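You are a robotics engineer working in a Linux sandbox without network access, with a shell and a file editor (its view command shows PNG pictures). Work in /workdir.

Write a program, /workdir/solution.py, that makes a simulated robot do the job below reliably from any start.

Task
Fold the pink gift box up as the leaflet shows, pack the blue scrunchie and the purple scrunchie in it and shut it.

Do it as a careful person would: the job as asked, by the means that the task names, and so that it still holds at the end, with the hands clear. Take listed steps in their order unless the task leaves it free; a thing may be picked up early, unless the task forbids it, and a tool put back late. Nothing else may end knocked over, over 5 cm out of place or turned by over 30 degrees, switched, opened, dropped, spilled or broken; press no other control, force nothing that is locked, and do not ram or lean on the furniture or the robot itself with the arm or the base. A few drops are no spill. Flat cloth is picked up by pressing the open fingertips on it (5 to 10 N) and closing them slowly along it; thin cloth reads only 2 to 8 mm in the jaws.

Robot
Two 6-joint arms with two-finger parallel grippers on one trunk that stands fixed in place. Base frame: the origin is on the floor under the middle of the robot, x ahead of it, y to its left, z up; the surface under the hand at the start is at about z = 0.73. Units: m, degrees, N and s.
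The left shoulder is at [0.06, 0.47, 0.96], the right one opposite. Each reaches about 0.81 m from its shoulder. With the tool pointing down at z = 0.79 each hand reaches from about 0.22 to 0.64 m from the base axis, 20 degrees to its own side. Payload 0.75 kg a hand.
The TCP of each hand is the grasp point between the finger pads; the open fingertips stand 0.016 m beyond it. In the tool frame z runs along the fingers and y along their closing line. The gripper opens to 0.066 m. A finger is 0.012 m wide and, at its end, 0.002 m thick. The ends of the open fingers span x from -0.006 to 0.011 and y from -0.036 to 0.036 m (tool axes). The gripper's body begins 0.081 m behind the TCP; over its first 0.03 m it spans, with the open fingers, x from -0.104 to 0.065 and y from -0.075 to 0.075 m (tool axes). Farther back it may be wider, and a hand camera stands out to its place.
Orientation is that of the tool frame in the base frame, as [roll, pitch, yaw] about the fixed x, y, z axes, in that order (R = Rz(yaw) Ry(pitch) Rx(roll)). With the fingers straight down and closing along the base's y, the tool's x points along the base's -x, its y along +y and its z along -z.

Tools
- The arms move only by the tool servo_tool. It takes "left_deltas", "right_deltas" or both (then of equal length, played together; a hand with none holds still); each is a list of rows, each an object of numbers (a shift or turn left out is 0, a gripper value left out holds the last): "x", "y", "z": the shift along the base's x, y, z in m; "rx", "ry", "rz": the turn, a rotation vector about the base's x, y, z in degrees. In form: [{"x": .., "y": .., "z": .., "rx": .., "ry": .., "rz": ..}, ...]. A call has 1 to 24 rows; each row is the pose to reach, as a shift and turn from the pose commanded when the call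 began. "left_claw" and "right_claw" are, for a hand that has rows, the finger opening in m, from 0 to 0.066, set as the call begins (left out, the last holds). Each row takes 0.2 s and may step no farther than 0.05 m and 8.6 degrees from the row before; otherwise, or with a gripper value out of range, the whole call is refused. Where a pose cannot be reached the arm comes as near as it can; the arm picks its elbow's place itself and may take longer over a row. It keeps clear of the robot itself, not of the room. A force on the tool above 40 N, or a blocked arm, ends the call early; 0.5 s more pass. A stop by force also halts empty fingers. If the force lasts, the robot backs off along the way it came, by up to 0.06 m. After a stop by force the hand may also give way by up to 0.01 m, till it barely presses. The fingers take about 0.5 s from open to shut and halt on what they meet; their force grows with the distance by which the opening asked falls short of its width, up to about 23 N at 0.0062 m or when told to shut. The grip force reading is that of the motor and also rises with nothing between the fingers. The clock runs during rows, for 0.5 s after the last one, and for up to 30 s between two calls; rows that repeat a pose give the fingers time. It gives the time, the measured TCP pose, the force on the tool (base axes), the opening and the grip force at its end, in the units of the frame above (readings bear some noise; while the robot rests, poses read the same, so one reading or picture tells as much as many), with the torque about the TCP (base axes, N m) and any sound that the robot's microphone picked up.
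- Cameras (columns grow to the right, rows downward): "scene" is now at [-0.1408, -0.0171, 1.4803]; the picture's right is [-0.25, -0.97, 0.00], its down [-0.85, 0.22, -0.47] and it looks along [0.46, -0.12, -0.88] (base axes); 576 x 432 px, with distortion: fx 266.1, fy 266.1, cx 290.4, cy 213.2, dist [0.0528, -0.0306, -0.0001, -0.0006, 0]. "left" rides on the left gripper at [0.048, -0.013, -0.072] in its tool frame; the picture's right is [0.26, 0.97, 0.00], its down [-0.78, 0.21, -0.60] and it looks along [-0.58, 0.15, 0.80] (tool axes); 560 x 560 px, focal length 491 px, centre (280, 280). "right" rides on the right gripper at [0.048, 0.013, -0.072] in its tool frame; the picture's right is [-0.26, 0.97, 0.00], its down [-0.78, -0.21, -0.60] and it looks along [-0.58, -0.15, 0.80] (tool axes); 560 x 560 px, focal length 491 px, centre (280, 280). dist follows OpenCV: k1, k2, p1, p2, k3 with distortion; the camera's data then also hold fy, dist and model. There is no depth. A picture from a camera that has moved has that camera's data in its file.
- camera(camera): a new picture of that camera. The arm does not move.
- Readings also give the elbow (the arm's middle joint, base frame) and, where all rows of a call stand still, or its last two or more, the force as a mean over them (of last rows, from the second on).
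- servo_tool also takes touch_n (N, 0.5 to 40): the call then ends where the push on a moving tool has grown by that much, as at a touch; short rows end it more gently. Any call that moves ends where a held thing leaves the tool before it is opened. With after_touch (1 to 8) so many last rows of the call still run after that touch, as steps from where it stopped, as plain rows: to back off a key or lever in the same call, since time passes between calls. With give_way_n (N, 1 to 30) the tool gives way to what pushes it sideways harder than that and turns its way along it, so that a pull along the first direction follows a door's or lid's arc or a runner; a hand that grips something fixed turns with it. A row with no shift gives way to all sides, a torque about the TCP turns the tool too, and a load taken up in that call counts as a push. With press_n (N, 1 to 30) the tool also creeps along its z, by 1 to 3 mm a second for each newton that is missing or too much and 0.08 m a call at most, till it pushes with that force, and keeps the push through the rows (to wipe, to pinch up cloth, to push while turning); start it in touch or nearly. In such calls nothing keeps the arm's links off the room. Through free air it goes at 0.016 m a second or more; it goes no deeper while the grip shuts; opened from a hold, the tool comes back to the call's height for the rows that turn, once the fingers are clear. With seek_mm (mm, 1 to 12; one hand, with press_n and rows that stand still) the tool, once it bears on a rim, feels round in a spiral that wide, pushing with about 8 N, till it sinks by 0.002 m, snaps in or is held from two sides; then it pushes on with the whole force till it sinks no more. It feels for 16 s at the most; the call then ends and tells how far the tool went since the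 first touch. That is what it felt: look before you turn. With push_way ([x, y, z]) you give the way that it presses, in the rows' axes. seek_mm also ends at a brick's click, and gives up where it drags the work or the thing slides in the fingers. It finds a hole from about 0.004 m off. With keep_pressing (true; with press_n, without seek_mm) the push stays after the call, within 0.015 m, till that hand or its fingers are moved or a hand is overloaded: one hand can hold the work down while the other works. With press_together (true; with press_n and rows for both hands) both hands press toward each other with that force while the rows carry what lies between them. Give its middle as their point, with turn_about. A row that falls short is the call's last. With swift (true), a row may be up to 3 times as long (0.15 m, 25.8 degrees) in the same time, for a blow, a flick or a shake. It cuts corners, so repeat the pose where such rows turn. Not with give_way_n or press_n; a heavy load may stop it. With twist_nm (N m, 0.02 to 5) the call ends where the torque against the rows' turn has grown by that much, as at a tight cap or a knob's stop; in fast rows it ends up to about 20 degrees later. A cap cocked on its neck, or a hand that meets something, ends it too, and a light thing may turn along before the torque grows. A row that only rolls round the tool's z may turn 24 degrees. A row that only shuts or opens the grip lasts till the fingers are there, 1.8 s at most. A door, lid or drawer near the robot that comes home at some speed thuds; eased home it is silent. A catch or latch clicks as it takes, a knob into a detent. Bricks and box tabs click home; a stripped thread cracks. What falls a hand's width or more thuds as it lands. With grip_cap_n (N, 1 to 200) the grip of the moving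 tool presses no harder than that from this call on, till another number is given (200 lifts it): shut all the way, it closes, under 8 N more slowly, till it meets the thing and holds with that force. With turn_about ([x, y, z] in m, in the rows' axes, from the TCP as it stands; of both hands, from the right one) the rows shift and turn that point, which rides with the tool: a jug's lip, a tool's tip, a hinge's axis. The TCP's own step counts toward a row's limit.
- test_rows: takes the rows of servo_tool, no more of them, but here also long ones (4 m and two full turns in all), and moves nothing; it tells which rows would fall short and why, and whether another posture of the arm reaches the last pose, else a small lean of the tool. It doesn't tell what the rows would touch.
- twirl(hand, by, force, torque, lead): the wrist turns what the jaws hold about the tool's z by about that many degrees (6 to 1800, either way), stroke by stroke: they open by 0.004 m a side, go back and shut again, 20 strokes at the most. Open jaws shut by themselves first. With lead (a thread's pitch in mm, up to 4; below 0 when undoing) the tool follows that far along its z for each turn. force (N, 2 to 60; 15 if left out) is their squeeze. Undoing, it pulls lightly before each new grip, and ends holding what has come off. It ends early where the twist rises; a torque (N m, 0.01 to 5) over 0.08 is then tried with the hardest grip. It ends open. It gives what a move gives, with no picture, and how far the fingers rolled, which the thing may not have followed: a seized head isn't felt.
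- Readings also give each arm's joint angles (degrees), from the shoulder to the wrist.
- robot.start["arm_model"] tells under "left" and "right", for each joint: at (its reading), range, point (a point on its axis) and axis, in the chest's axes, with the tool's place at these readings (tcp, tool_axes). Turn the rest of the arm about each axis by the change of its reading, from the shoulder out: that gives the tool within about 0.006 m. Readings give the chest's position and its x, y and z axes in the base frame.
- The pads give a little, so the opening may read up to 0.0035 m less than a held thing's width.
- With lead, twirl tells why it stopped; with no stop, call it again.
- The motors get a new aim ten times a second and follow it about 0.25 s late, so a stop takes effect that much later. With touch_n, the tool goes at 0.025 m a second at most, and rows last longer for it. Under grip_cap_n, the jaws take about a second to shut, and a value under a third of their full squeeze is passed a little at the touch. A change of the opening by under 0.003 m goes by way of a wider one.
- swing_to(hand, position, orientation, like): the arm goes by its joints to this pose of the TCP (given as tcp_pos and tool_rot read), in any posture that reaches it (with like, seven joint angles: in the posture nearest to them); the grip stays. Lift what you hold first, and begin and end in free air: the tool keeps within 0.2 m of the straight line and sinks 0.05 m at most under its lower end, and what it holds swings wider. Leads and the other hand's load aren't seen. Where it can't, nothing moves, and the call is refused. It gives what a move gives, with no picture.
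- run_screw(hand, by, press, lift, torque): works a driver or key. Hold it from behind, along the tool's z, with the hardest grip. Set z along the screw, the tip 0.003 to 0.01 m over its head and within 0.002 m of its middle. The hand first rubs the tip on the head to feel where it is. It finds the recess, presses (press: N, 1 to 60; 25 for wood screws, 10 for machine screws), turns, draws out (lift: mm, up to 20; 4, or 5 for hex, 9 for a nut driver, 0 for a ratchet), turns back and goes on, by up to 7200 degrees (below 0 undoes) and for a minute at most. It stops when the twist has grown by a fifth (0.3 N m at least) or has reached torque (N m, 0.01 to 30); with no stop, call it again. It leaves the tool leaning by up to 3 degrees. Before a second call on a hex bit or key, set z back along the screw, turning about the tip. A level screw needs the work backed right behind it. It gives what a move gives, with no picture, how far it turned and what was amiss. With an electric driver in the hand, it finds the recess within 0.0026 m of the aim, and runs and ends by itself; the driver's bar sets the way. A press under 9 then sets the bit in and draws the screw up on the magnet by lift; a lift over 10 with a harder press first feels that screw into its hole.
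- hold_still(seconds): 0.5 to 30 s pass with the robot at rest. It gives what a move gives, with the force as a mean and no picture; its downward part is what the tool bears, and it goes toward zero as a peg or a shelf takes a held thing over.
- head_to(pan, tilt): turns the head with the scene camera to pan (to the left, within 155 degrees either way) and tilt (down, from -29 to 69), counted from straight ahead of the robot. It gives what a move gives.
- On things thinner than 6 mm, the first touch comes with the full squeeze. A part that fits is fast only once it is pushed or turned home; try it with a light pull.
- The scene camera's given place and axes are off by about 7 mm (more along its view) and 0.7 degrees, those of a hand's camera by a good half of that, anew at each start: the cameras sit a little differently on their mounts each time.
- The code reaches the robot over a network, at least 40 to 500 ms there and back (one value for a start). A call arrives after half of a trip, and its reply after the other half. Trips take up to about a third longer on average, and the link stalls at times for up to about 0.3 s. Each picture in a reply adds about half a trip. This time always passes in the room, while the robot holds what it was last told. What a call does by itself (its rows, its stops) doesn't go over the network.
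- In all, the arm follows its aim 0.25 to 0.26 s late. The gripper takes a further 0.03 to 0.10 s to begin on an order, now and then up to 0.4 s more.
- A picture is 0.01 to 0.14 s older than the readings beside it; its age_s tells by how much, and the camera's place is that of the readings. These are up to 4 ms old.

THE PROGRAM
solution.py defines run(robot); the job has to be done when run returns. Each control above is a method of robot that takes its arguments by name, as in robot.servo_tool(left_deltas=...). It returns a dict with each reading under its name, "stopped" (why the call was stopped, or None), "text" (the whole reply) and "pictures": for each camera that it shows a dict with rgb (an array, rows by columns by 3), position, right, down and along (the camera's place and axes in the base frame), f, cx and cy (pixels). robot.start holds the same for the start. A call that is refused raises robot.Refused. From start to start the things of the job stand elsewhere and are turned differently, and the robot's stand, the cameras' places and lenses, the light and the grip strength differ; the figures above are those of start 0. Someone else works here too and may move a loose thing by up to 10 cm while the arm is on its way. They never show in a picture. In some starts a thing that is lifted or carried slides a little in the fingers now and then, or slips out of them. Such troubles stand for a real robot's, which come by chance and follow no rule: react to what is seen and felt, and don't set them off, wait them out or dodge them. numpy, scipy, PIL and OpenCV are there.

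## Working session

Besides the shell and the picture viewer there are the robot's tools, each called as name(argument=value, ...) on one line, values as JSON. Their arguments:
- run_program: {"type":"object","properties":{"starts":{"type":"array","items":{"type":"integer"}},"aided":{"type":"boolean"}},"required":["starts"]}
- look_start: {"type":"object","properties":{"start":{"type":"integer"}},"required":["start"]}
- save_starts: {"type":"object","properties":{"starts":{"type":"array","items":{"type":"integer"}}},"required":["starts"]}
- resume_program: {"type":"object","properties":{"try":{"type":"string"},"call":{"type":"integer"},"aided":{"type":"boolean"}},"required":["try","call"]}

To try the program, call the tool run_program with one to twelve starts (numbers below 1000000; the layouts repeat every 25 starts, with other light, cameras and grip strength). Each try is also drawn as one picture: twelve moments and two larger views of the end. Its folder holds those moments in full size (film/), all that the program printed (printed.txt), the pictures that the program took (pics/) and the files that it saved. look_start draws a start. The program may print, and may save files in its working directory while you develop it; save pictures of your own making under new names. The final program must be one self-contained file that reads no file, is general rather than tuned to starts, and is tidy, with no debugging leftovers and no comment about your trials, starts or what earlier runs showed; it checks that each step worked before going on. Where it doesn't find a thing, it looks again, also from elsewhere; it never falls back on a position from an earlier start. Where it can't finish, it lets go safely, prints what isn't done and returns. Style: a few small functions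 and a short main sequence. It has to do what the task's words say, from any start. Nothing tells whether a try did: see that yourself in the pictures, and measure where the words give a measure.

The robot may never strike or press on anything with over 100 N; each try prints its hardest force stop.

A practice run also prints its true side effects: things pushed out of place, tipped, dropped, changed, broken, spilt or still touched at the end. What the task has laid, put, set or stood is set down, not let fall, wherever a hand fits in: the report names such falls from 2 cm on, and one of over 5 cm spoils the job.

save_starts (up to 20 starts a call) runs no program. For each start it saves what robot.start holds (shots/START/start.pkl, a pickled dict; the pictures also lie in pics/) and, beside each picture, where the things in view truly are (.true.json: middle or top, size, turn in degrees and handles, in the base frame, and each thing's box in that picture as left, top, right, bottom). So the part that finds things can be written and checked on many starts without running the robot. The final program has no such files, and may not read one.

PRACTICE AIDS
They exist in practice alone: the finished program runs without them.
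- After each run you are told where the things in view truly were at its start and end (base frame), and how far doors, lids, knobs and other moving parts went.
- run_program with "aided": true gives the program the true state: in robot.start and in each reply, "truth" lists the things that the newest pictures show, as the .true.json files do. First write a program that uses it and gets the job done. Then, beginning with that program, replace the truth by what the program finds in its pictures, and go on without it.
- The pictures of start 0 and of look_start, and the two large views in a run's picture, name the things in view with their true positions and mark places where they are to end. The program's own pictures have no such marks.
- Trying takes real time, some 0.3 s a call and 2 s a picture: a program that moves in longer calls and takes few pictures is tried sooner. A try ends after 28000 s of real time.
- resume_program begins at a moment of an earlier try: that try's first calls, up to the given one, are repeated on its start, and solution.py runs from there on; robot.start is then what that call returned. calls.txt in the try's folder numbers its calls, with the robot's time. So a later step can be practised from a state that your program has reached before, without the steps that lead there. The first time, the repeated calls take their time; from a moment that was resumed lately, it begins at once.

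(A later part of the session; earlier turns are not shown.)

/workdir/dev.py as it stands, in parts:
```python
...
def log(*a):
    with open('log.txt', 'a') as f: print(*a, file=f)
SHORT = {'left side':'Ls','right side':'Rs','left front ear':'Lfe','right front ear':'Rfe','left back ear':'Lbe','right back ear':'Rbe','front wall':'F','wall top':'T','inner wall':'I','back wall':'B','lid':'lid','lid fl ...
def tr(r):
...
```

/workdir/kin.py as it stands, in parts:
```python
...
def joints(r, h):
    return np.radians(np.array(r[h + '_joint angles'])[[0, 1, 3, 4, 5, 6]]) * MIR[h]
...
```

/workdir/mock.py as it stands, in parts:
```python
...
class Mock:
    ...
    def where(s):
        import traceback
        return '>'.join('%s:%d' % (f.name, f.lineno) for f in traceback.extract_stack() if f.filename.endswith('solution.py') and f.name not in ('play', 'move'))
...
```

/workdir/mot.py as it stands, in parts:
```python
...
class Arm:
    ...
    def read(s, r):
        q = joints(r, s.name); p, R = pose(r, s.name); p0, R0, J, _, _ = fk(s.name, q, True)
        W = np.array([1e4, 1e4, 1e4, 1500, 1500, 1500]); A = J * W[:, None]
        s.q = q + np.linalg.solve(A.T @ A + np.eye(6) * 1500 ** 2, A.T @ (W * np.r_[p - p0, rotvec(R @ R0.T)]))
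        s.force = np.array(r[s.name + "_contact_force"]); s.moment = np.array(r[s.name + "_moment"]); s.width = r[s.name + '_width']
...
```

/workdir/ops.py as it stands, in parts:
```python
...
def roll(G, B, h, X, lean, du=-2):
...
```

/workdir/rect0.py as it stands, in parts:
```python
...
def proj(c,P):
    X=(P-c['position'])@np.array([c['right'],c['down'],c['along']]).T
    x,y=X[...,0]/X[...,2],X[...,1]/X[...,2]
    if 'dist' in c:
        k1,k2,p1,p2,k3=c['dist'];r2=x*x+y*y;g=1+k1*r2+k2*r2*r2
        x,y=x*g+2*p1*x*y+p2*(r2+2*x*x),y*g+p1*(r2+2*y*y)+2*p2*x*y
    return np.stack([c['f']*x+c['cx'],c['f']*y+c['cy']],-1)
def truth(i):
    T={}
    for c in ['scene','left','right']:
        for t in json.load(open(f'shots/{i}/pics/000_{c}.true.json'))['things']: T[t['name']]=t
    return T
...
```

```bash
mkdir -p /workdir/src && cd /workdir/src && cat > a_base.py <<'E'
"""Fold the gift box, pack both scrunchies in it and shut it.

Lengths are in mm, angles in degrees, and heights count from the table. Most poses are given in the box's frame:
x across the blank (away from the robot), y towards the lid, z up. If the lid lies to the robot's right, the whole
world is mirrored, so that "left" is always the hand at the lid and "right" the hand at the front wall.
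"""
import re
from collections import namedtuple

import cv2
import numpy as np
from numpy.linalg import inv, norm
from scipy.ndimage import map_coordinates
from scipy.spatial.transform import Rotation


class Unfinished(Exception):
    """A step could not be done."""


# ---------------------------------------------------------------- geometry

EX, EY, EZ = np.eye(3)
TABLE = np.array([0, 0, 730.0])


def sin(a):
    return np.sin(np.radians(a))


def cos(a):
    return np.cos(np.radians(a))


def atan(y, x):
    return np.degrees(np.arctan2(y, x))


def ray(a):
    return np.array([cos(a), sin(a)])


def rotm(v):
    return cv2.Rodrigues(np.radians(np.asarray(v, float)))[0]


def rotvec(R):
    return Rotation.from_matrix(R).as_rotvec(degrees=True)


def frame(p=(0, 0, 0), R=np.eye(3)):
    T = np.eye(4)
    T[:3, :3], T[:3, 3] = R, p
    return T


def shift(x=0, y=0, z=0):
    return frame((x, y, z))


def flat(x, y, yaw):
    return frame((x, y, 0), rotm(EZ * yaw))


def apply(T, points):
    return np.asarray(points, float) @ T[:3, :3].T + T[:3, 3]


def between(A, B):
    """Shift and turn that lead from pose A to pose B."""
    return np.r_[B[:3, 3] - A[:3, 3], rotvec(B[:3, :3] @ A[:3, :3].T)]


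def steps(A, B, length, turn):
    """Number of steps from A to B, none longer than given."""
    d = between(A, B)
    return int(max(1, np.ceil(norm(d[:3]) / length), np.ceil(norm(d[3:]) / turn)))


def jacobian(f, x, columns, deltas):
    f0, J = f(x), []
    for i, d in zip(columns, deltas):
        moved = x.copy()
        moved[i] += d
        J.append((f(moved) - f0) / d)
    return np.array(J).T


# ---------------------------------------------------------------- arm model

SHOULDER = {'left': np.array([60, 470, 230.0]), 'right': np.array([60, -470, 230.0])}
OTHER = {'left': 'right', 'right': 'left'}
SIGNS = {'left': np.array([-1, 1, 1, -1, 1, -1]), 'right': np.ones(6)}
LINKS = [((0, 0, 0), EZ), ((0, 0, 0), EY), ((60, 0, 300), EY), ((0, 0, 300), EZ), ((0, 0, 0), EY), ((0, 0, 0), EZ)]
WRIST, TIP = 199.7, 19.0  # wrist to TCP, TCP to fingertips
STIFFNESS = np.radians([180, 250, 400, 65, 105, 12])  # N m a degree


def chain(name, q):
    """Frames of the six joints."""
    frames = [frame(SHOULDER[name])]
    for (offset, axis), angle in zip(LINKS, q):
        frames.append(frames[-1] @ frame(offset, rotm(axis * angle)))
    return np.array(frames[1:])


def tcp(name, q):
    return chain(name, q)[-1] @ shift(z=WRIST)


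def joints_for(name, T):
    w = apply(T, (0, 0, -WRIST)) - SHOULDER[name]
    d, upper, fore, bend = norm(w), np.hypot(60, 300), 300, atan(60, 300)
    if d > upper + fore - 5:
        raise Unfinished('a pose is out of reach')
    at_shoulder = np.degrees(np.arccos((upper ** 2 + d * d - fore ** 2) / (2 * upper * d)))
    at_elbow = np.degrees(np.arccos((upper ** 2 + fore ** 2 - d * d) / (2 * upper * fore)))
    q = [atan(w[1], w[0]), atan(norm(w[:2]), w[2]) - at_shoulder - bend, 180 - at_elbow + bend]
    M = (rotm(EZ * q[0]) @ rotm(EY * (q[1] + q[2]))).T @ T[:3, :3]
    return np.array(q + [atan(M[1, 2], M[0, 2]), atan(norm(M[:2, 2]), M[2, 2]), atan(M[2, 1], -M[2, 0])])


def torques(frames, point, force):
    return np.array([np.cross(point - T[:3, 3], force) @ T[:3, :3] @ axis for T, (_, axis) in zip(frames, LINKS)]) / 1e3


def gravity(frames):
    shoulder, elbow, wrist = frames[1:4, :3, 3]
    masses = ((0.8, shoulder + 0.65 * (elbow - shoulder), 2), (0.75, (elbow + wrist) / 2, 3),
              (0.9, apply(frames[-1], (0, 0, 0.4 * WRIST)), 5))
    return sum(torques(frames, centre, -9.81 * mass * EZ) * (np.arange(6) < n) for mass, centre, n in masses)


E
cat > b_eyes.py <<'E'
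# ---------------------------------------------------------------- the blank

CARD, WALL = 3.0, 50.5  # thickness of the card, height of the folded walls' upper creases
Panel = namedtuple('Panel', 'parent crease out outline')


def both_halves(*half):
    return [*half, *[(-x, y) for x, y in half[::-1]]]


def blank_panels():
    panels = {
        'base': Panel(None, (0, 0), (0, 1), both_halves((86.5, -64.1), (86.5, 64.1))),
        'front': Panel('base', (0, -64.1), (0, -1), both_halves((89, -64.1), (89, -112.9))),
        'top': Panel('front', (0, -112.9), (0, -1), both_halves((85, -112.9), (85, -119.9))),
        'inner': Panel('top', (0, -119.9), (0, -1), both_halves((83, -119.9), (80.5, -166.7))),
        'back': Panel('base', (0, 64.1), (0, 1), both_halves((87, 64.1), (87, 113.1))),
        'lid': Panel('back', (0, 113.1), (0, 1), both_halves((82, 113.1), (82, 231.1))),
        'flap': Panel('lid', (0, 231.1), (0, 1), both_halves((76, 231.1), (65.7, 270.4)))}
    far = {
        'side': Panel('base', (86.5, 0), (1, 0), [(86.5, -60.7), (135.5, -60.7), (135.5, 60.7), (86.5, 60.7)]),
        'front ear': Panel('side', (0, -60.7), (0, -1),
                           [(90, -60.7), (133.3, -60.7), (133, -101), (123.5, -120), (90, -120)]),
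        'back ear': Panel('side', (0, 60.7), (0, 1), [(90, 60.7), (133.3, 60.7), (133, 97.5), (123.5, 116), (90, 116)]),
        'wing': Panel('lid', (82, 0), (1, 0), [(82, 223.5), (122.6, 207.7), (122.4, 163), (113.2, 144.9),
                                               (102.6, 130.3), (92.6, 121.8), (82, 118.8)]),
        'tab': Panel('inner', (0, -166.7), (0, -1), [(32, -166.7), (65, -166.7), (65, -169.6), (32, -169.6)])}
    for side, flip in (('near ', np.array([-1, 1])), ('far ', np.array([1, 1]))):
        for name, p in far.items():
            parent = side + p.parent if p.parent in far else p.parent
            panels[side + name] = Panel(parent, p.crease * flip, p.out * flip, p.outline * flip)
    return panels


def outline_points():
    """Points on both faces' outlines, the edges' directions there and the panels that they belong to."""
    rows = []
    for k, panel in enumerate(PANELS.values()):
        corners = np.array(panel.outline, float)
        for a, b in zip(corners, np.roll(corners, 1, axis=0)):
            length = norm(b - a)
            for t in np.linspace(0, 1, int(length / 4) + 1, endpoint=False):
                rows += [(*(a + (b - a) * t), z, 1, *((b - a) / length), 0, 0, k, t > 0) for z in (0, CARD)]
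    rows = np.array(rows)
    return rows[:, :4], rows[:, 4:8], rows[:, 8].astype(int), rows[:, 9] > 0


PANELS = blank_panels()
POINTS, TANGENTS, OWNER, OFF_CORNER = outline_points()
FOLD = {name: i for i, name in enumerate(PANELS)}


def panel_frames(box, folds):
    frames = {None: box}
    for (name, p), angle in zip(PANELS.items(), folds):
        R, crease = rotm((p.out[1] * angle, -p.out[0] * angle, 0)), np.array([*p.crease, CARD / 2])
        frames[name] = frames[p.parent] @ frame(crease - R @ crease, R)
    return np.array([frames[name] for name in PANELS])


def placed(frames, chosen=slice(None), points=POINTS):
    return np.einsum('nij,nj->ni', frames[OWNER[chosen]], points[chosen])[:, :3]


# ---------------------------------------------------------------- pictures

class Shot:
    """A picture with its camera's data and its pixels sorted by colour."""

    def __init__(self, name, picture, mirror, q, white):
        self.name, self.q = name, q
        self.f, self.centre = picture['f'], np.array([picture['cx'], picture['cy']])
        self.dist = picture.get('dist', np.zeros(5))
        axes = np.array([picture[k] for k in ('right', 'down', 'along')]).T
        self.pose = frame(mirror @ (np.array(picture['position']) * 1e3 - TABLE), mirror @ axes)
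        self.blur = 2 if name == 'scene' else 4
        rgb = cv2.GaussianBlur(picture['rgb'].astype(np.float32), (0, 0), self.blur / 4) + 6
        self.light = rgb.mean(-1) - 6
        red, blue = np.log(rgb[..., 0] / rgb[..., 1]), np.log(rgb[..., 2] / rgb[..., 1])
        grey = (np.abs(red - 0.02) < 0.14) & (np.abs(blue + 0.08) < 0.14) & (self.light > 110)
        self.white = (np.median(red[grey]), np.median(blue[grey])) if grey.mean() > 0.05 else white
        red, blue = red - self.white[0], blue - self.white[1]
        self.red = red
        self.pink = (red > 0.16) & (red < 0.7) & (blue > 0.15 * red - 0.06) & (blue < 0.7 * red + 0.04) & (self.light > 55)
        self.table = (np.abs(red) < 0.12) & (np.abs(blue) < 0.13) & (self.light > 88)
        self.colour = {'blue': (red < -0.3) & (blue > 0.12) & (self.light > 18),
                       'purple': (red > 0.13) & (blue > 0.3) & (blue > red) & (self.light > 18)}

    def project(self, camera, points):
        """Pixels and depths of points."""
        P = (points - camera[:3, 3]) @ camera[:3, :3]
        xy = P[..., :2] / np.maximum(P[..., 2:], 5)
        r2 = np.minimum((xy ** 2).sum(-1, keepdims=True), 2.5)
        return xy * (1 + self.dist[0] * r2 + self.dist[1] * r2 * r2) * self.f + self.centre, P[..., 2]

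    def drop(self, camera, pixels, height):
        """Where the rays of these pixels reach that height."""
        seen = xy = (pixels - self.centre) / self.f
        for _ in range(4):
            r2 = (xy ** 2).sum(-1, keepdims=True)
            xy = seen / (1 + self.dist[0] * r2 + self.dist[1] * r2 * r2)
        rays = np.c_[xy, np.ones(len(xy))] @ camera[:3, :3].T
        return camera[:2, 3] + rays[:, :2] * (camera[2, 3] - height) / np.maximum(-rays[:, 2:], 1e-3)

    def edges(self, pixels, normals, reach):
        """Offsets along the normals to the next step from card to table (nan where there is none)."""
        k, half = self.blur, self.blur // 4 + 1
        s = np.arange(-reach, reach + 1)
        line = pixels[:, None] + normals[:, None] * np.arange(-reach - k, reach + k + 1)[:, None]
        red, pink, table = sample(self.red, line, 1), sample(self.pink, line), sample(self.table, line)
        fall = red[:, k - half:-k - half] - red[:, k + half:red.shape[1] - k + half]
        score = np.maximum(fall, 0) * pink[:, :-2 * k] * table[:, 2 * k:]
        best = s[(score * (1 - 0.5 * np.abs(s) / reach)).argmax(1)]
        weight = score ** 2 * (np.abs(s - best[:, None]) <= 2)
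        return np.where(score.max(1) > 0.05, weight @ s / (weight.sum(1) + 1e-9), np.nan)


def sample(image, pixels, order=0):
    return map_coordinates(image, [pixels[..., 1], pixels[..., 0]], order=order)


def painted(shape, pixels, seen):
    """The area that the panels cover."""
    mask = np.zeros(shape, np.uint8)
    for k in range(len(PANELS)):
        corners = pixels[(OWNER == k) & seen]
        if len(corners) > 2:
            cv2.fillConvexPoly(mask, cv2.convexHull((corners * 8).round().astype(np.int32)), 1, shift=3)
    return mask > 0


# ---------------------------------------------------------------- tracking

JOINTS = {'left': np.r_[0:6], 'right': np.r_[6:12]}  # lasting errors of the joints' readings
PLAY = {'left': np.r_[12:18], 'right': np.r_[18:24]}  # their part that changes with the posture
MOUNT = {'left': np.r_[24:30], 'right': np.r_[30:36], 'scene': np.r_[36:42]}
BOX, FOLDS = np.r_[42:45], np.r_[45:45 + len(PANELS)]
SPREAD = np.r_[[2] * 12, [0.15] * 12, ([3] * 3 + [0.4] * 3) * 2, 7, 7, 10, [0.7] * 3, 10, 10, 2, [0.1] * len(PANELS)]
RIGID = [FOLD[name] for name in ('base', 'near tab', 'far tab')]


class Eyes:
    """One Gaussian estimate of the box's place, its folds, and the errors of the arms and cameras."""

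    def __init__(self):
        self.x, self.P = np.zeros(len(SPREAD)), np.diag(SPREAD ** 2)

    def box(self):
        return flat(*self.x[BOX])

    def fold(self, name):
        return self.x[FOLDS[FOLD[name]]]

    def panels(self, x=None):
        x = self.x if x is None else x
        return panel_frames(flat(*x[BOX]), x[FOLDS])

    def assume(self, index, value, spread):
        self.x[index] = value
        self.P[index, :] = self.P[:, index] = 0
        self.P[index, index] = np.square(spread)

    def expect(self, name, angle, spread=8):
        self.assume(FOLDS[FOLD[name]], angle, spread)

    def stir(self):
        """The box has been touched, so it and its folds may have moved a little."""
        folds = np.where(np.abs(self.x[FOLDS]) > 5, 2, 0.3)
        folds[RIGID] = 0
        self.P[BOX, BOX] += np.square([3, 3, 1.5])
        self.P[FOLDS, FOLDS] += folds ** 2

    def errors(self, name, x=None):
        x = self.x if x is None else x
        return x[JOINTS[name]] + x[PLAY[name]]

    def camera(self, shot, x=None):
        x = self.x if x is None else x
        mount = x[MOUNT[shot.name]]
        T = shot.pose @ frame(mount[:3], rotm(mount[3:]))
        if shot.name == 'scene':
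            return T
        return tcp(shot.name, shot.q + self.errors(shot.name, x)) @ inv(tcp(shot.name, shot.q)) @ T

    def contour(self, shot, x):
        """The outline points that border on free table, with their pixels, outward normals and pixels a mm."""
        frames, camera = self.panels(x), self.camera(shot, x)
        points = placed(frames)
        pixels, depth = shot.project(camera, points)
        mask = painted(shot.pink.shape, pixels, depth > 15)
        along = shot.project(camera, points + placed(frames, points=TANGENTS))[0] - pixels
        normals = along[:, ::-1] * [1, -1] / (norm(along, axis=1, keepdims=True) + 1e-9)
        normals[sample(mask, pixels + normals * 3)] *= -1
        zoom = shot.f / np.maximum(depth, 15)
        free = [~sample(mask, pixels + normals * d) for d in (1.6, 2 + zoom[:, None], 2 + 4 * zoom[:, None])]
        inside = ((pixels > 6) & (pixels < np.array(mask.shape[::-1]) - 6)).all(1) & (depth > 30)
        inside &= sample(mask, pixels - normals * 3) & (norm(along, axis=1) > 0.25 * zoom)
        chosen = np.flatnonzero(np.all(free, 0) & inside & OFF_CORNER)
        return chosen, pixels[chosen], normals[chosen], zoom[chosen]

    def solve(self, x, H, misses, noise, scale):
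        """A robust Kalman step from x, where the measurements miss by that much."""
        prior, step = inv(self.P), np.zeros(len(x))
        for _ in range(6):
            weight = 1 / (1 + ((misses - H @ step) / scale) ** 2) / noise ** 2
            information = prior + H.T @ (weight[:, None] * H)
            step = np.linalg.solve(information, prior @ (self.x - x) + H.T @ (weight * misses))
        return x + step, inv(information)

    def slopes(self, shot, x, f):
        columns = np.r_[MOUNT[shot.name], JOINTS.get(shot.name, []), BOX, FOLDS].astype(int)
        H = np.zeros((len(f(x)), len(x)))
        H[:, columns] = jacobian(f, x, columns, [0.01] * len(columns))
        if shot.name != 'scene':
            H[:, PLAY[shot.name]] = H[:, JOINTS[shot.name]]
        return H

    def align(self, shot, x, reach):
        """Draws the model's outline onto the picture's edges, searching ever closer."""
        P = self.P
        for reach in [int(reach * 0.6 ** k) + shot.blur for k in range(7)]:
            chosen, pixels, normals, zoom = self.contour(shot, x)
            misses = shot.edges(pixels, normals, reach)
            ok = np.isfinite(misses)
            if ok.sum() < 8:
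                break
            H = self.slopes(shot, x, lambda y: (
                shot.project(self.camera(shot, y), placed(self.panels(y), chosen[ok]))[0] * normals[ok]).sum(1))
            x, P = self.solve(x, H, misses[ok], 1.2 * zoom[ok] + 1.5, max(reach / 5, shot.blur / 2))
        return x, P

    def agreement(self, shot, x):
        """Numbers of outline points that the picture bears out and that it contradicts."""
        _, pixels, normals, zoom = self.contour(shot, x)
        reach = normals * (1.5 + 2.5 * zoom[:, None])
        good = sample(shot.pink, pixels - reach) & sample(shot.table, pixels + reach)
        bad = sample(shot.table, pixels - reach) | sample(shot.pink, pixels + reach)
        return good.sum(), bad.sum()

    def mismatch(self, shot, x):
        pixels, depth = shot.project(self.camera(shot, x), placed(self.panels(x)))
        return np.where(painted(shot.pink.shape, pixels, depth > 15), shot.table, shot.pink).sum()

    def scan(self, shot, x, name):
        """x with that fold at the angle that fits best; among equals, the one nearest to the expected."""
        index, trials = FOLDS[FOLD[name]], []
        pixel = (shot.f / norm(self.camera(shot, x)[:3, 3] - self.panels(x)[FOLD[name]] @ [*PANELS[name].outline[1], 0, 1] @ np.eye(4, 3))) ** 2
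        for angle in np.arange(0, 121, 4):
            y = x.copy()
            y[index] = angle
            trials.append((self.mismatch(shot, y) / pixel + 1.5 * abs(angle - self.x[index]), y))
        return min(trials, key=lambda t: t[0])[1]

    def see(self, shot, doubted=()):
        """Takes a picture into the estimate, unless the model cannot be made to fit it."""
        if shot.name != 'scene':
            self.assume(PLAY[shot.name], 0, SPREAD[PLAY[shot.name]])
        reach = 5 if shot.name == 'scene' else 50
        x, P = self.align(shot, self.x, reach)
        for name in doubted:
            y = self.scan(shot, x, name)
            if np.abs(y - x).max() > 8:
                y, Q = self.align(shot, np.where(y == x, self.x, y), reach)
                if self.mismatch(shot, y) < self.mismatch(shot, x):
                    x, P = y, Q
        good, bad = self.agreement(shot, x)
        self.last = good, bad  #D
        if good < 15 or bad > 0.4 * good:
            return False
        self.x, self.P = x, (P + P.T) / 2
        return True

    def see_fingers(self, shot):
        """Learns from the wide open fingertips' inner corners how the camera sits on its hand."""
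        corners = np.array([(7.5, 34, TIP), (7.5, -34, TIP)])

        def shown(x):
            hand = tcp(shot.name, shot.q + self.errors(shot.name, x))
            return shot.project(self.camera(shot, x), apply(hand, corners))[0].ravel()

        found = []
        for u, v in shown(self.x).reshape(2, 2).astype(int):
            corner = np.array([max(u - 60, 0), v - 60])
            patch = shot.light[corner[1]:v + 60, corner[0]:u + 60]
            dark, bright = np.percentile(patch, [3, 60])
            rows, columns = np.nonzero(cv2.morphologyEx(
                (patch < (dark + bright) / 2).astype(np.uint8), cv2.MORPH_OPEN, np.ones((3, 3))))
            if bright < 2 * dark or not len(rows):
                return False
            k = np.argmin(rows + 0.7 * np.sign(u - shot.centre[0]) * columns)
            found += list(corner + (columns[k], rows[k]))
        misses = found - shown(self.x)
        self.last = misses  #D
        if np.abs(misses).max() > 55:
            return False
        self.x, self.P = self.solve(self.x, self.slopes(shot, self.x, shown), misses, np.full(4, 2.0), 20)
        return True

    def table_view(self, shot, image, cell=4):
        """An image as it falls on the table, and the places of its cells."""
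        places = np.stack(np.meshgrid(np.arange(0, 900, cell), np.arange(-640, 640, cell), indexing='ij'), -1)
        pixels = shot.project(self.camera(shot), np.dstack([places, 0 * places[..., 0]]))[0]
        return sample(image.astype(np.float32), pixels, 1), places

    def search(self, shot, yaws, cell=4, half=90):
        """Searches the whole scene picture for the box as it is now folded."""
        view, places = self.table_view(shot, 1.0 * shot.pink - 0.7 * shot.table, cell)
        view, best = np.pad(view, half), (-np.inf, None)
        eye = self.camera(shot)[:3, 3] - [*self.x[BOX][:2], 0]
        for yaw in yaws:
            points = placed(panel_frames(flat(0, 0, yaw), self.x[FOLDS]))
            shadow = eye[:2] + (points[:, :2] - eye[:2]) * eye[2] / (eye[2] - points[:, 2:])
            mask = painted((2 * half + 1,) * 2, shadow[:, ::-1] / cell + half, points[:, 2] < 1e3).astype(np.float32)
            score = cv2.matchTemplate(view, 2 * mask - cv2.dilate(mask, np.ones((9, 9))), cv2.TM_CCORR)
            if score.max() > best[0]:
                best = score.max(), (*places[np.unravel_index(score.argmax(), score.shape)], yaw)
        before = self.x.copy(), self.P.copy()
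        self.assume(BOX, best[1], SPREAD[BOX])
        if self.see(shot):
            return True
        self.x, self.P = before
        return False

    def scrunchie(self, shot, colour):
        """The middle of a whole ring of that colour and the right size, or None."""
        mask = cv2.morphologyEx(shot.colour[colour].astype(np.uint8), cv2.MORPH_CLOSE, np.ones((3, 3)))
        found = []
        for outline in cv2.findContours(mask, cv2.RETR_EXTERNAL, cv2.CHAIN_APPROX_NONE)[0]:
            pixels = outline[:, 0].astype(float)
            if len(pixels) < 16 or pixels.min() < 1 or (pixels > np.array(mask.shape[::-1]) - 2).any():
                continue
            hull = cv2.convexHull(shot.drop(self.camera(shot), pixels, 9.5).astype(np.float32))
            middle, size, _ = cv2.fitEllipse(hull) if len(hull) > 5 else ((0, 0), (0, 0), 0)
            if 42 < min(size) and max(size) < 85 and 150 < middle[0] < 850 and abs(middle[1]) < 650:
                found.append((np.abs(np.subtract(size, 58)).sum(), middle))
        return np.array(min(found)[1]) if found else None


E
cd .. && cat > tmp/t_eyes.py <<'E'
import sys,pickle,json,time; sys.path.insert(0,'.')
exec(open('src/a_base.py').read()); exec(open('src/b_eyes.py').read()); np.set_printoptions(precision=1,suppress=True,linewidth=200)
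from rect0 import truth
def Q(r,h): return np.array(r[h+'_joint angles'])[[0,1,3,4,5,6]]*SIGNS[h]
M={'left':[],'right':[]}
for i in range(25):
    s=pickle.load(open(f'shots/{i}/start.pkl','rb')); T=truth(i); e=Eyes(); e.x[BOX]=400,0,0; t=time.time()
    sh=Shot('scene',s['pictures']['scene'],np.eye(3),None,(0,-.08)); ok=e.search(sh,range(0,360,4)); b=T['pink gift box']
    d=e.x[BOX]-[b['centre'][0]*1e3,b['centre'][1]*1e3,b['yaw']]; d[2]=(d[2]+180)%360-180
    o=[i,ok,e.last,d]
    for c in('blue','purple'):
        p=e.scrunchie(sh,c); o.append(None if p is None else p-np.array(T[c+' scrunchie']['centre'][:2])*1e3)
    for h in SHOULDER:
        sh=Shot(h,s['pictures'][h],np.eye(3),Q(s,h),(0,-.08)); k=e.see_fingers(sh); o.append(k)
        if k: M[h].append(np.r_[e.x[MOUNT[h]],e.last])
    print(*o,round(time.time()-t,1))
for h in M: print(h,len(M[h]),np.mean(M[h],0),np.std(M[h],0))
E
python3 tmp/t_eyes.py 2>&1 | sed 's/np.int64//g'
```

```text
0 True ((630), (0)) [ 4.9 -0.1  0.3] [ 2.1 -0.4] [4.2 2.9] True False 0.9
1 True ((558), (0)) [ 5.2  2.6 -0.6] [1.8 1.4] [4.2 4. ] True False 0.8
2 True ((617), (0)) [5.3 1.  0.1] [ 5.8 -0.6] [3.4 2.2] False False 0.7
3 True ((668), (1)) [-0.6  5.3  0.5] [-4.9  3.6] [-0.2  8.2] False False 0.8
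4 True ((440), (0)) [  1.5 -17.3   0.3] [ -1.7 -19. ] [  1.3 -16.6] True True 0.8
5 True ((678), (0)) [ 2.2  1.1 -0.7] [ 3.3 -1. ] [-1.4  2.6] True True 0.9
6 True ((677), (0)) [-6.8 -5.5 -0.3] [-5.7 -8. ] [-10.   -4.3] True False 0.8
7 True ((591), (0)) [-1.9 -3.4 -0. ] [-1.6 -5.3] [-4.8 -0.1] True False 0.8
8 True ((685), (0)) [ 1.8 -1.5  0.4] None [5.2 1.7] True False 0.8
9 True ((653), (0)) [-3.2  7.1 -0.1] [-4.7  5.4] [-4.7 10. ] False True 0.7
10 True ((465), (0)) [16.6  9.9  0.8] [11.   9.9] [19.3 13.9] False False 0.7
11 True ((690), (0)) [ 6.7 13.9 -0.3] [10.1 11.7] [ 1.6 16.2] True False 0.7
12 True ((620), (0)) [ 8.1 -6.   0.3] [ 5.9 -8.4] [ 6.6 -3.5] False False 0.7
13 True ((558), (0)) [ 4.8 -5.9 -0.3] [ 7.6 -8.1] [ 2.  -3.4] True True 0.8
14 True ((577), (0)) [ 2.2 -3.3  0.1] [-0.9 -5.5] [ 3.5 -0.7] True False 0.7
15 True ((683), (0)) [-5.5  5.7  0.7] [-11.8   5.2] [-4.6  9.1] True True 0.8
16 True ((462), (0)) [ 7.  -0.   0.2] [2.2 0.8] [7.8 1.7] False True 0.7
17 True ((668), (2)) [-2.7  9.4 -0.7] [-3.3  6.8] [-5.7 11.3] False False 0.7
18 True ((593), (5)) [-3.4 -6.7 -0.4] [-2.5 -8.3] [-4.7 -4.7] True True 0.8
19 True ((562), (0)) [ 8.7 -4.9 -0.7] [ 8.8 -8.4] [ 4.2 -2.8] True False 0.8
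20 True ((690), (0)) [3.  8.9 0.4] [-2.  7.] [ 6.5 10.5] False False 0.7
21 True ((668), (0)) [-2.4 -4.2  0.1] [-5.3 -8.7] [-2.6 -2.2] True True 0.8
22 True ((656), (0)) [-1.5 -0.5  0.6] [-3.7 -2.7] [-1.6  0.2] False False 0.7
23 True ((696), (0)) [-3.6 -1.6 -0.3] [-3.5 -3.4] [-3.9  2.5] False True 0.7
24 True ((673), (0)) [ -3.9 -13.7  -0.4] [ -4.4 -16.8] [ -7.7 -10.7] True False 0.8
left 15 [-0.4 -0.6  1.7  0.   0.  -0.3  4.2  4.5 -0.4 -1.5] [ 2.8  1.9  5.3  0.1  0.2  0.6 14.4 10.5 20.5 17.2]
right 9 [  1.6   0.4   4.1  -0.    0.    0.1  -1.3  -9.1 -15.1  -3.5] [ 2.   2.4  3.6  0.1  0.1  0.1 13.1 16.1 11.8 12.3]
```

```bash
cd /workdir && python3 - <<'E'
from PIL import Image
M=Image.new('RGB',(1500,600))
for i in range(15):
    M.paste(Image.open(f'shots/{i}/pics/000_right.png').crop((0,40,560,340)).resize((298,160)),(i%5*300,i//5*165))
M.crop((0,0,1500,500)).save('tmp/a.png')
E
```

```text
(no output)
```

View /workdir/tmp/a.png

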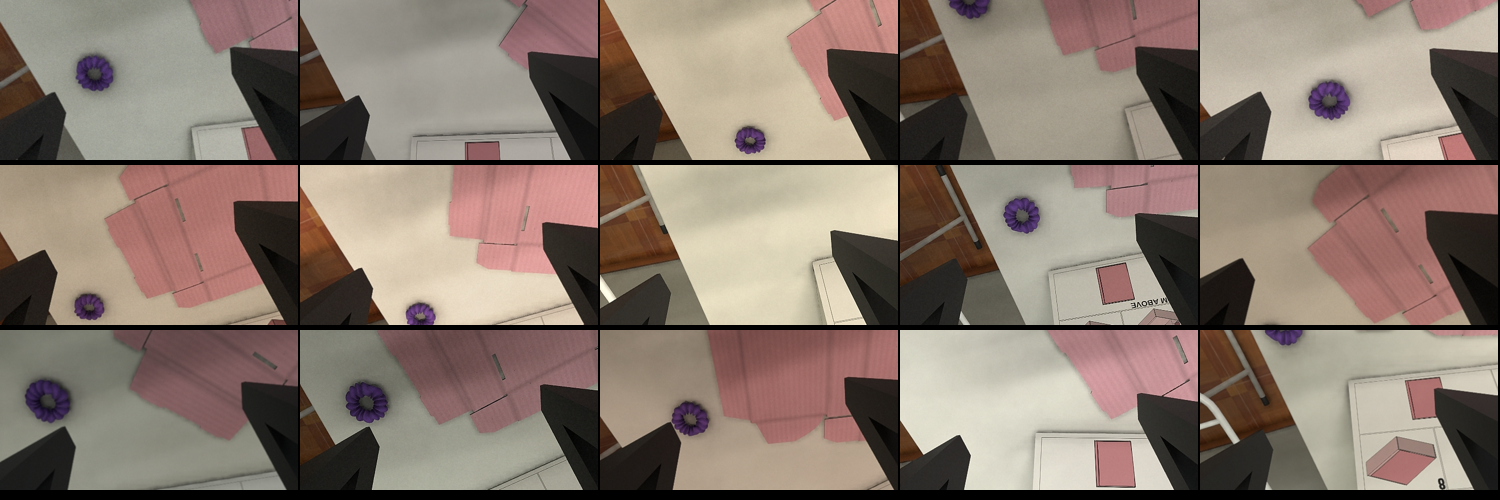

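```bash
cd /workdir && python3 - <<'E'
s=open('src/b_eyes.py').read()
s=s.replace("""        self.light = rgb.mean(-1) - 6
""","""        self.light = rgb.mean(-1) / np.percentile(rgb.mean(-1), 95)
""").replace("(self.light > 110)","(self.light > 0.65)").replace("(self.light > 55)","(self.light > 0.3)").replace("(self.light > 88)","(self.light > 0.52)").replace("(self.light > 18)","(self.light > 0.12)")
a=s.index("    def see_fingers"); b=s.index("    def table_view")
s=s[:a]+'''    def see_fingers(self, shots):
        """Learns from the wide open fingertips' inner corners how the camera sits on its hand."""
        shot = shots[-1]

        def shown(x):
            hand = tcp(shot.name, shot.q + self.errors(shot.name, x))
            return shot.project(self.camera(shot, x), apply(hand, [(7.5, 34, TIP), (7.5, -34, TIP)]))[0].ravel()

        guess = shown(self.x)
        found = np.array([np.r_[s.fingertip(guess[:2]), s.fingertip(guess[2:])] for s in shots])
        middle = np.median(found, axis=0)
        self.last = middle - guess, found - middle  #D
        if not ((np.abs(found - middle) < 4).sum(0) > 1).all() or np.abs(middle - guess).max() > 68:
            return False
        self.x, self.P = self.solve(self.x, self.slopes(shot, self.x, shown), middle - guess, np.full(4, 2.0), 50)
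        return True

'''+s[b:]
s=s.replace('''    def edges(self''','''    def fingertip(self, near):
        """The upper inner corner of the dark finger near that pixel."""
        u, v = np.maximum(near.astype(int) - 70, 0)
        patch = self.light[v:v + 140, u:u + 140]
        dark = (patch < np.percentile(patch, [10, 65]).mean()).astype(np.uint8)
        _, labels, stats, _ = cv2.connectedComponentsWithStats(cv2.morphologyEx(dark, cv2.MORPH_OPEN, np.ones((3, 3))))
        rows, columns = np.nonzero(labels == np.r_[0, stats[1:, cv2.CC_STAT_AREA]].argmax())
        k = np.argmin(rows + 0.7 * np.sign(near[0] - self.centre[0]) * columns)
        return np.array([u + columns[k], v + rows[k]])

    def edges(self''')
s=s.replace("""        pixel = (shot.f / norm(self.camera(shot, x)[:3, 3] - self.panels(x)[FOLD[name]] @ [*PANELS[name].outline[1], 0, 1] @ np.eye(4, 3))) ** 2
""","""        middle = placed(self.panels(x), OWNER == FOLD[name]).mean(0)
        zoom = shot.f / norm(self.camera(shot, x)[:3, 3] - middle)
""").replace("/ pixel + 1.5","/ zoom ** 2 + 1.5")
open('src/b_eyes.py','w').write(s)
E
cat > tmp/t2.py <<'E'
import sys,pickle,json,time; sys.path.insert(0,'.')
exec(open('src/a_base.py').read()); exec(open('src/b_eyes.py').read()); np.set_printoptions(precision=1,suppress=True,linewidth=200)
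def Q(r,h): return np.array(r[h+'_joint angles'])[[0,1,3,4,5,6]]*SIGNS[h]
s=pickle.load(open('shots/0/start.pkl','rb')); e=Eyes(); e.x[BOX]=400,0,0
e.search(Shot('scene',s['pictures']['scene'],np.eye(3),None,(0,-.08)),range(0,360,4)); print(e.x[BOX])
log=pickle.load(open('runs/004_start0/log.pkl','rb')); S={'left':[],'right':[]}
for r,cmd,pics in log:
    for h in S:
        if not pics: continue
        sh=Shot(h,pics[h],np.eye(3),Q(r,h),(0,-.08)); t=time.time(); x0=e.x.copy(); T0=inv(e.box())@tcp(h,sh.q+e.x[JOINTS[h]])@shift(z=TIP); ok=e.see(sh); T1=inv(e.box())@tcp(h,sh.q+e.errors(h))@shift(z=TIP)
        H=jacobian(lambda x:(inv(flat(*x[BOX]))@tcp(h,sh.q+e.errors(h,x))@shift(z=TIP))[:3,3],e.x,range(45),[.01]*45)
        print(h[0],ok,*e.last,'at',T1[:3,3].round(),'jump',between(T0,T1),'sd',np.sqrt(np.diag(H@e.P[:45,:45]@H.T)),e.x[BOX],round(time.time()-t,1))
        S[h].append(sh)
        if len(S[h])==3: print('fingers',e.see_fingers(S[h]),e.last[0],e.last[1].ravel())
for h in S: print(h,e.x[JOINTS[h]].round(2).tolist(),e.x[MOUNT[h]])
E
python3 tmp/t2.py 2>&1 | awk 'NR<20 || NR%4==0 || /left|right/'
```

```text
[410.  -42.   16.3]
l True 90 0 at [ 36. 216. 109.] jump [ 8.1  0.8 -0.6 -0.9  1.4  3.5] sd [4.1 3.2 3. ] [409.4 -41.   16.2] 0.6
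r True 112 0 at [ -21. -123.  128.] jump [ 6.8  8.9  5.7  1.3 -1.6 -1.1] sd [3.8 3.4 4.4] [409.6 -42.4  16.2] 0.6
l True 131 0 at [-36. 161. 145.] jump [2.  6.6 2.9 0.8 1.4 0.1] sd [2.4 2.4 2.5] [407.4 -42.7  16.4] 0.6
r True 45 0 at [  -9. -171.  118.] jump [-0.5 -1.9 -0.1 -0.1  0.1 -0. ] sd [3.  2.3 3.9] [407.6 -42.3  16.5] 0.6
l True 187 0 at [-54. 199. 130.] jump [ 0.5 -0.2 -0.2  0.1  0.2 -0. ] sd [2.1 1.9 2.3] [406.9 -41.6  16.5] 0.6
fingers False [  4.1  -3.8 -21.7 -59.6] [  0.   0.  23.  53.   0.   0. -48.   0.   0.   0.   0. -11.]
r True 92 0 at [-44. -95. 143.] jump [-1.4  1.2  1.3  0.  -0.4  0.1] sd [3.  2.2 3.2] [408.3 -40.5  16.6] 0.6
fingers True [-5.2 -6.  -3.4 -5. ] [ 0.  0.  0.  0.  0.  0.  1.  0.  1. -1.  0.  0.]
l True 87 0 at [-34. 135. 143.] jump [ 0.2  0.2 -0.7  0.2  0.  -0. ] sd [2.  1.8 2.2] [408.1 -40.1  16.6] 0.6
r True 130 0 at [-79. -50. 133.] jump [ 0.2 -3.9 -2.8 -0.5 -0.9 -0.4] sd [1.3 1.3 1. ] [409.3 -39.3  16.7] 0.6
l True 153 0 at [ 62. 153. 134.] jump [-0.1 -1.   0.2  0.   0.  -0.1] sd [1.6 1.2 2.5] [408.  -38.5  16.9] 0.6
r True 167 0 at [ -38. -186.  136.] jump [ 0.3 -0.1  0.1 -0.1 -0.1 -0.1] sd [1.1 0.6 1.2] [408.  -38.3  16.9] 0.6
l True 130 0 at [ 27. 133. 120.] jump [ 0.7 -0.1 -1.   0.1  0.  -0. ] sd [1.5 1.1 2.4] [407.3 -37.8  17. ] 0.6
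r True 145 0 at [ -23. -156.  145.] jump [ 0.3 -0.1 -0.4 -0.   0.  -0.1] sd [1.1 0.6 1.2] [407.4 -37.8  17. ] 0.6
l True 88 0 at [ 30. 123. 102.] jump [-0.1  0.1 -0.2  0.   0.   0. ] sd [1.6 1.2 2.3] [407.4 -37.8  17. ] 0.6
r True 123 0 at [ -67. -170.  132.] jump [ 0.2 -0.   0.2  0.  -0.1 -0. ] sd [1.2 0.6 1.2] [407.4 -37.7  17. ] 0.6
l True 119 0 at [100. 190. 136.] jump [-0.1  0.1 -0.3  0.  -0.  -0. ] sd [1.5 1.4 1.6] [407.6 -37.6  17. ] 0.6
r True 151 0 at [ -43. -131.   95.] jump [ 0.2  0.1 -0.1 -0.   0.  -0. ] sd [1.  0.6 1. ] [407.8 -37.5  17. ] 0.6
l True 99 0 at [ 81. 138. 115.] jump [ 0.1 -0.1  0.4 -0.  -0.  -0. ] sd [1.3 1.5 1.6] [407.8 -37.5  17. ] 0.6
l True 66 0 at [ 32. 106. 122.] jump [-0.2  0.1 -0.1  0.   0.   0. ] sd [1.1 1.  2.2] [407.6 -37.5  17. ] 0.6
l True 98 0 at [-23. 132. 121.] jump [ 0.1  0.2 -0.4  0.1  0.   0. ] sd [1.  1.  1.9] [407.8 -37.3  17. ] 0.6
l True 146 0 at [-57. 148. 125.] jump [0.3 0.2 0.1 0.  0.  0. ] sd [0.8 0.8 1.7] [407.6 -37.2  17. ] 0.6
l True 141 0 at [-44. 147. 161.] jump [ 0.5  0.5 -1.   0.1  0.  -0. ] sd [0.9 0.8 1.7] [407.8 -37.   17. ] 0.6
l True 72 0 at [ -6. 199. 128.] jump [-0.5  0.2 -0.5  0.1  0.1 -0. ] sd [0.8 0.7 1.6] [407.7 -36.8  17. ] 0.6
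l True 84 0 at [ 36. 131. 114.] jump [ 0.   0.1 -0.1  0.  -0.  -0. ] sd [0.8 0.9 1.4] [407.7 -36.8  17. ] 0.6
l True 155 0 at [-39. 201. 133.] jump [ 0.4 -0.2 -0.4  0.  -0.   0. ] sd [0.7 0.7 1.2] [407.6 -36.9  17. ] 0.6
left [2.01, -0.41, 0.45, -3.38, 1.2, -0.3] [-2.   0.4 -1.4 -0.1  0.2  0.1]
right [0.96, -0.15, -0.03, -0.1, -2.55, 1.08] [ 2.3  1.8  0.7 -0.   0.   0.1]
```

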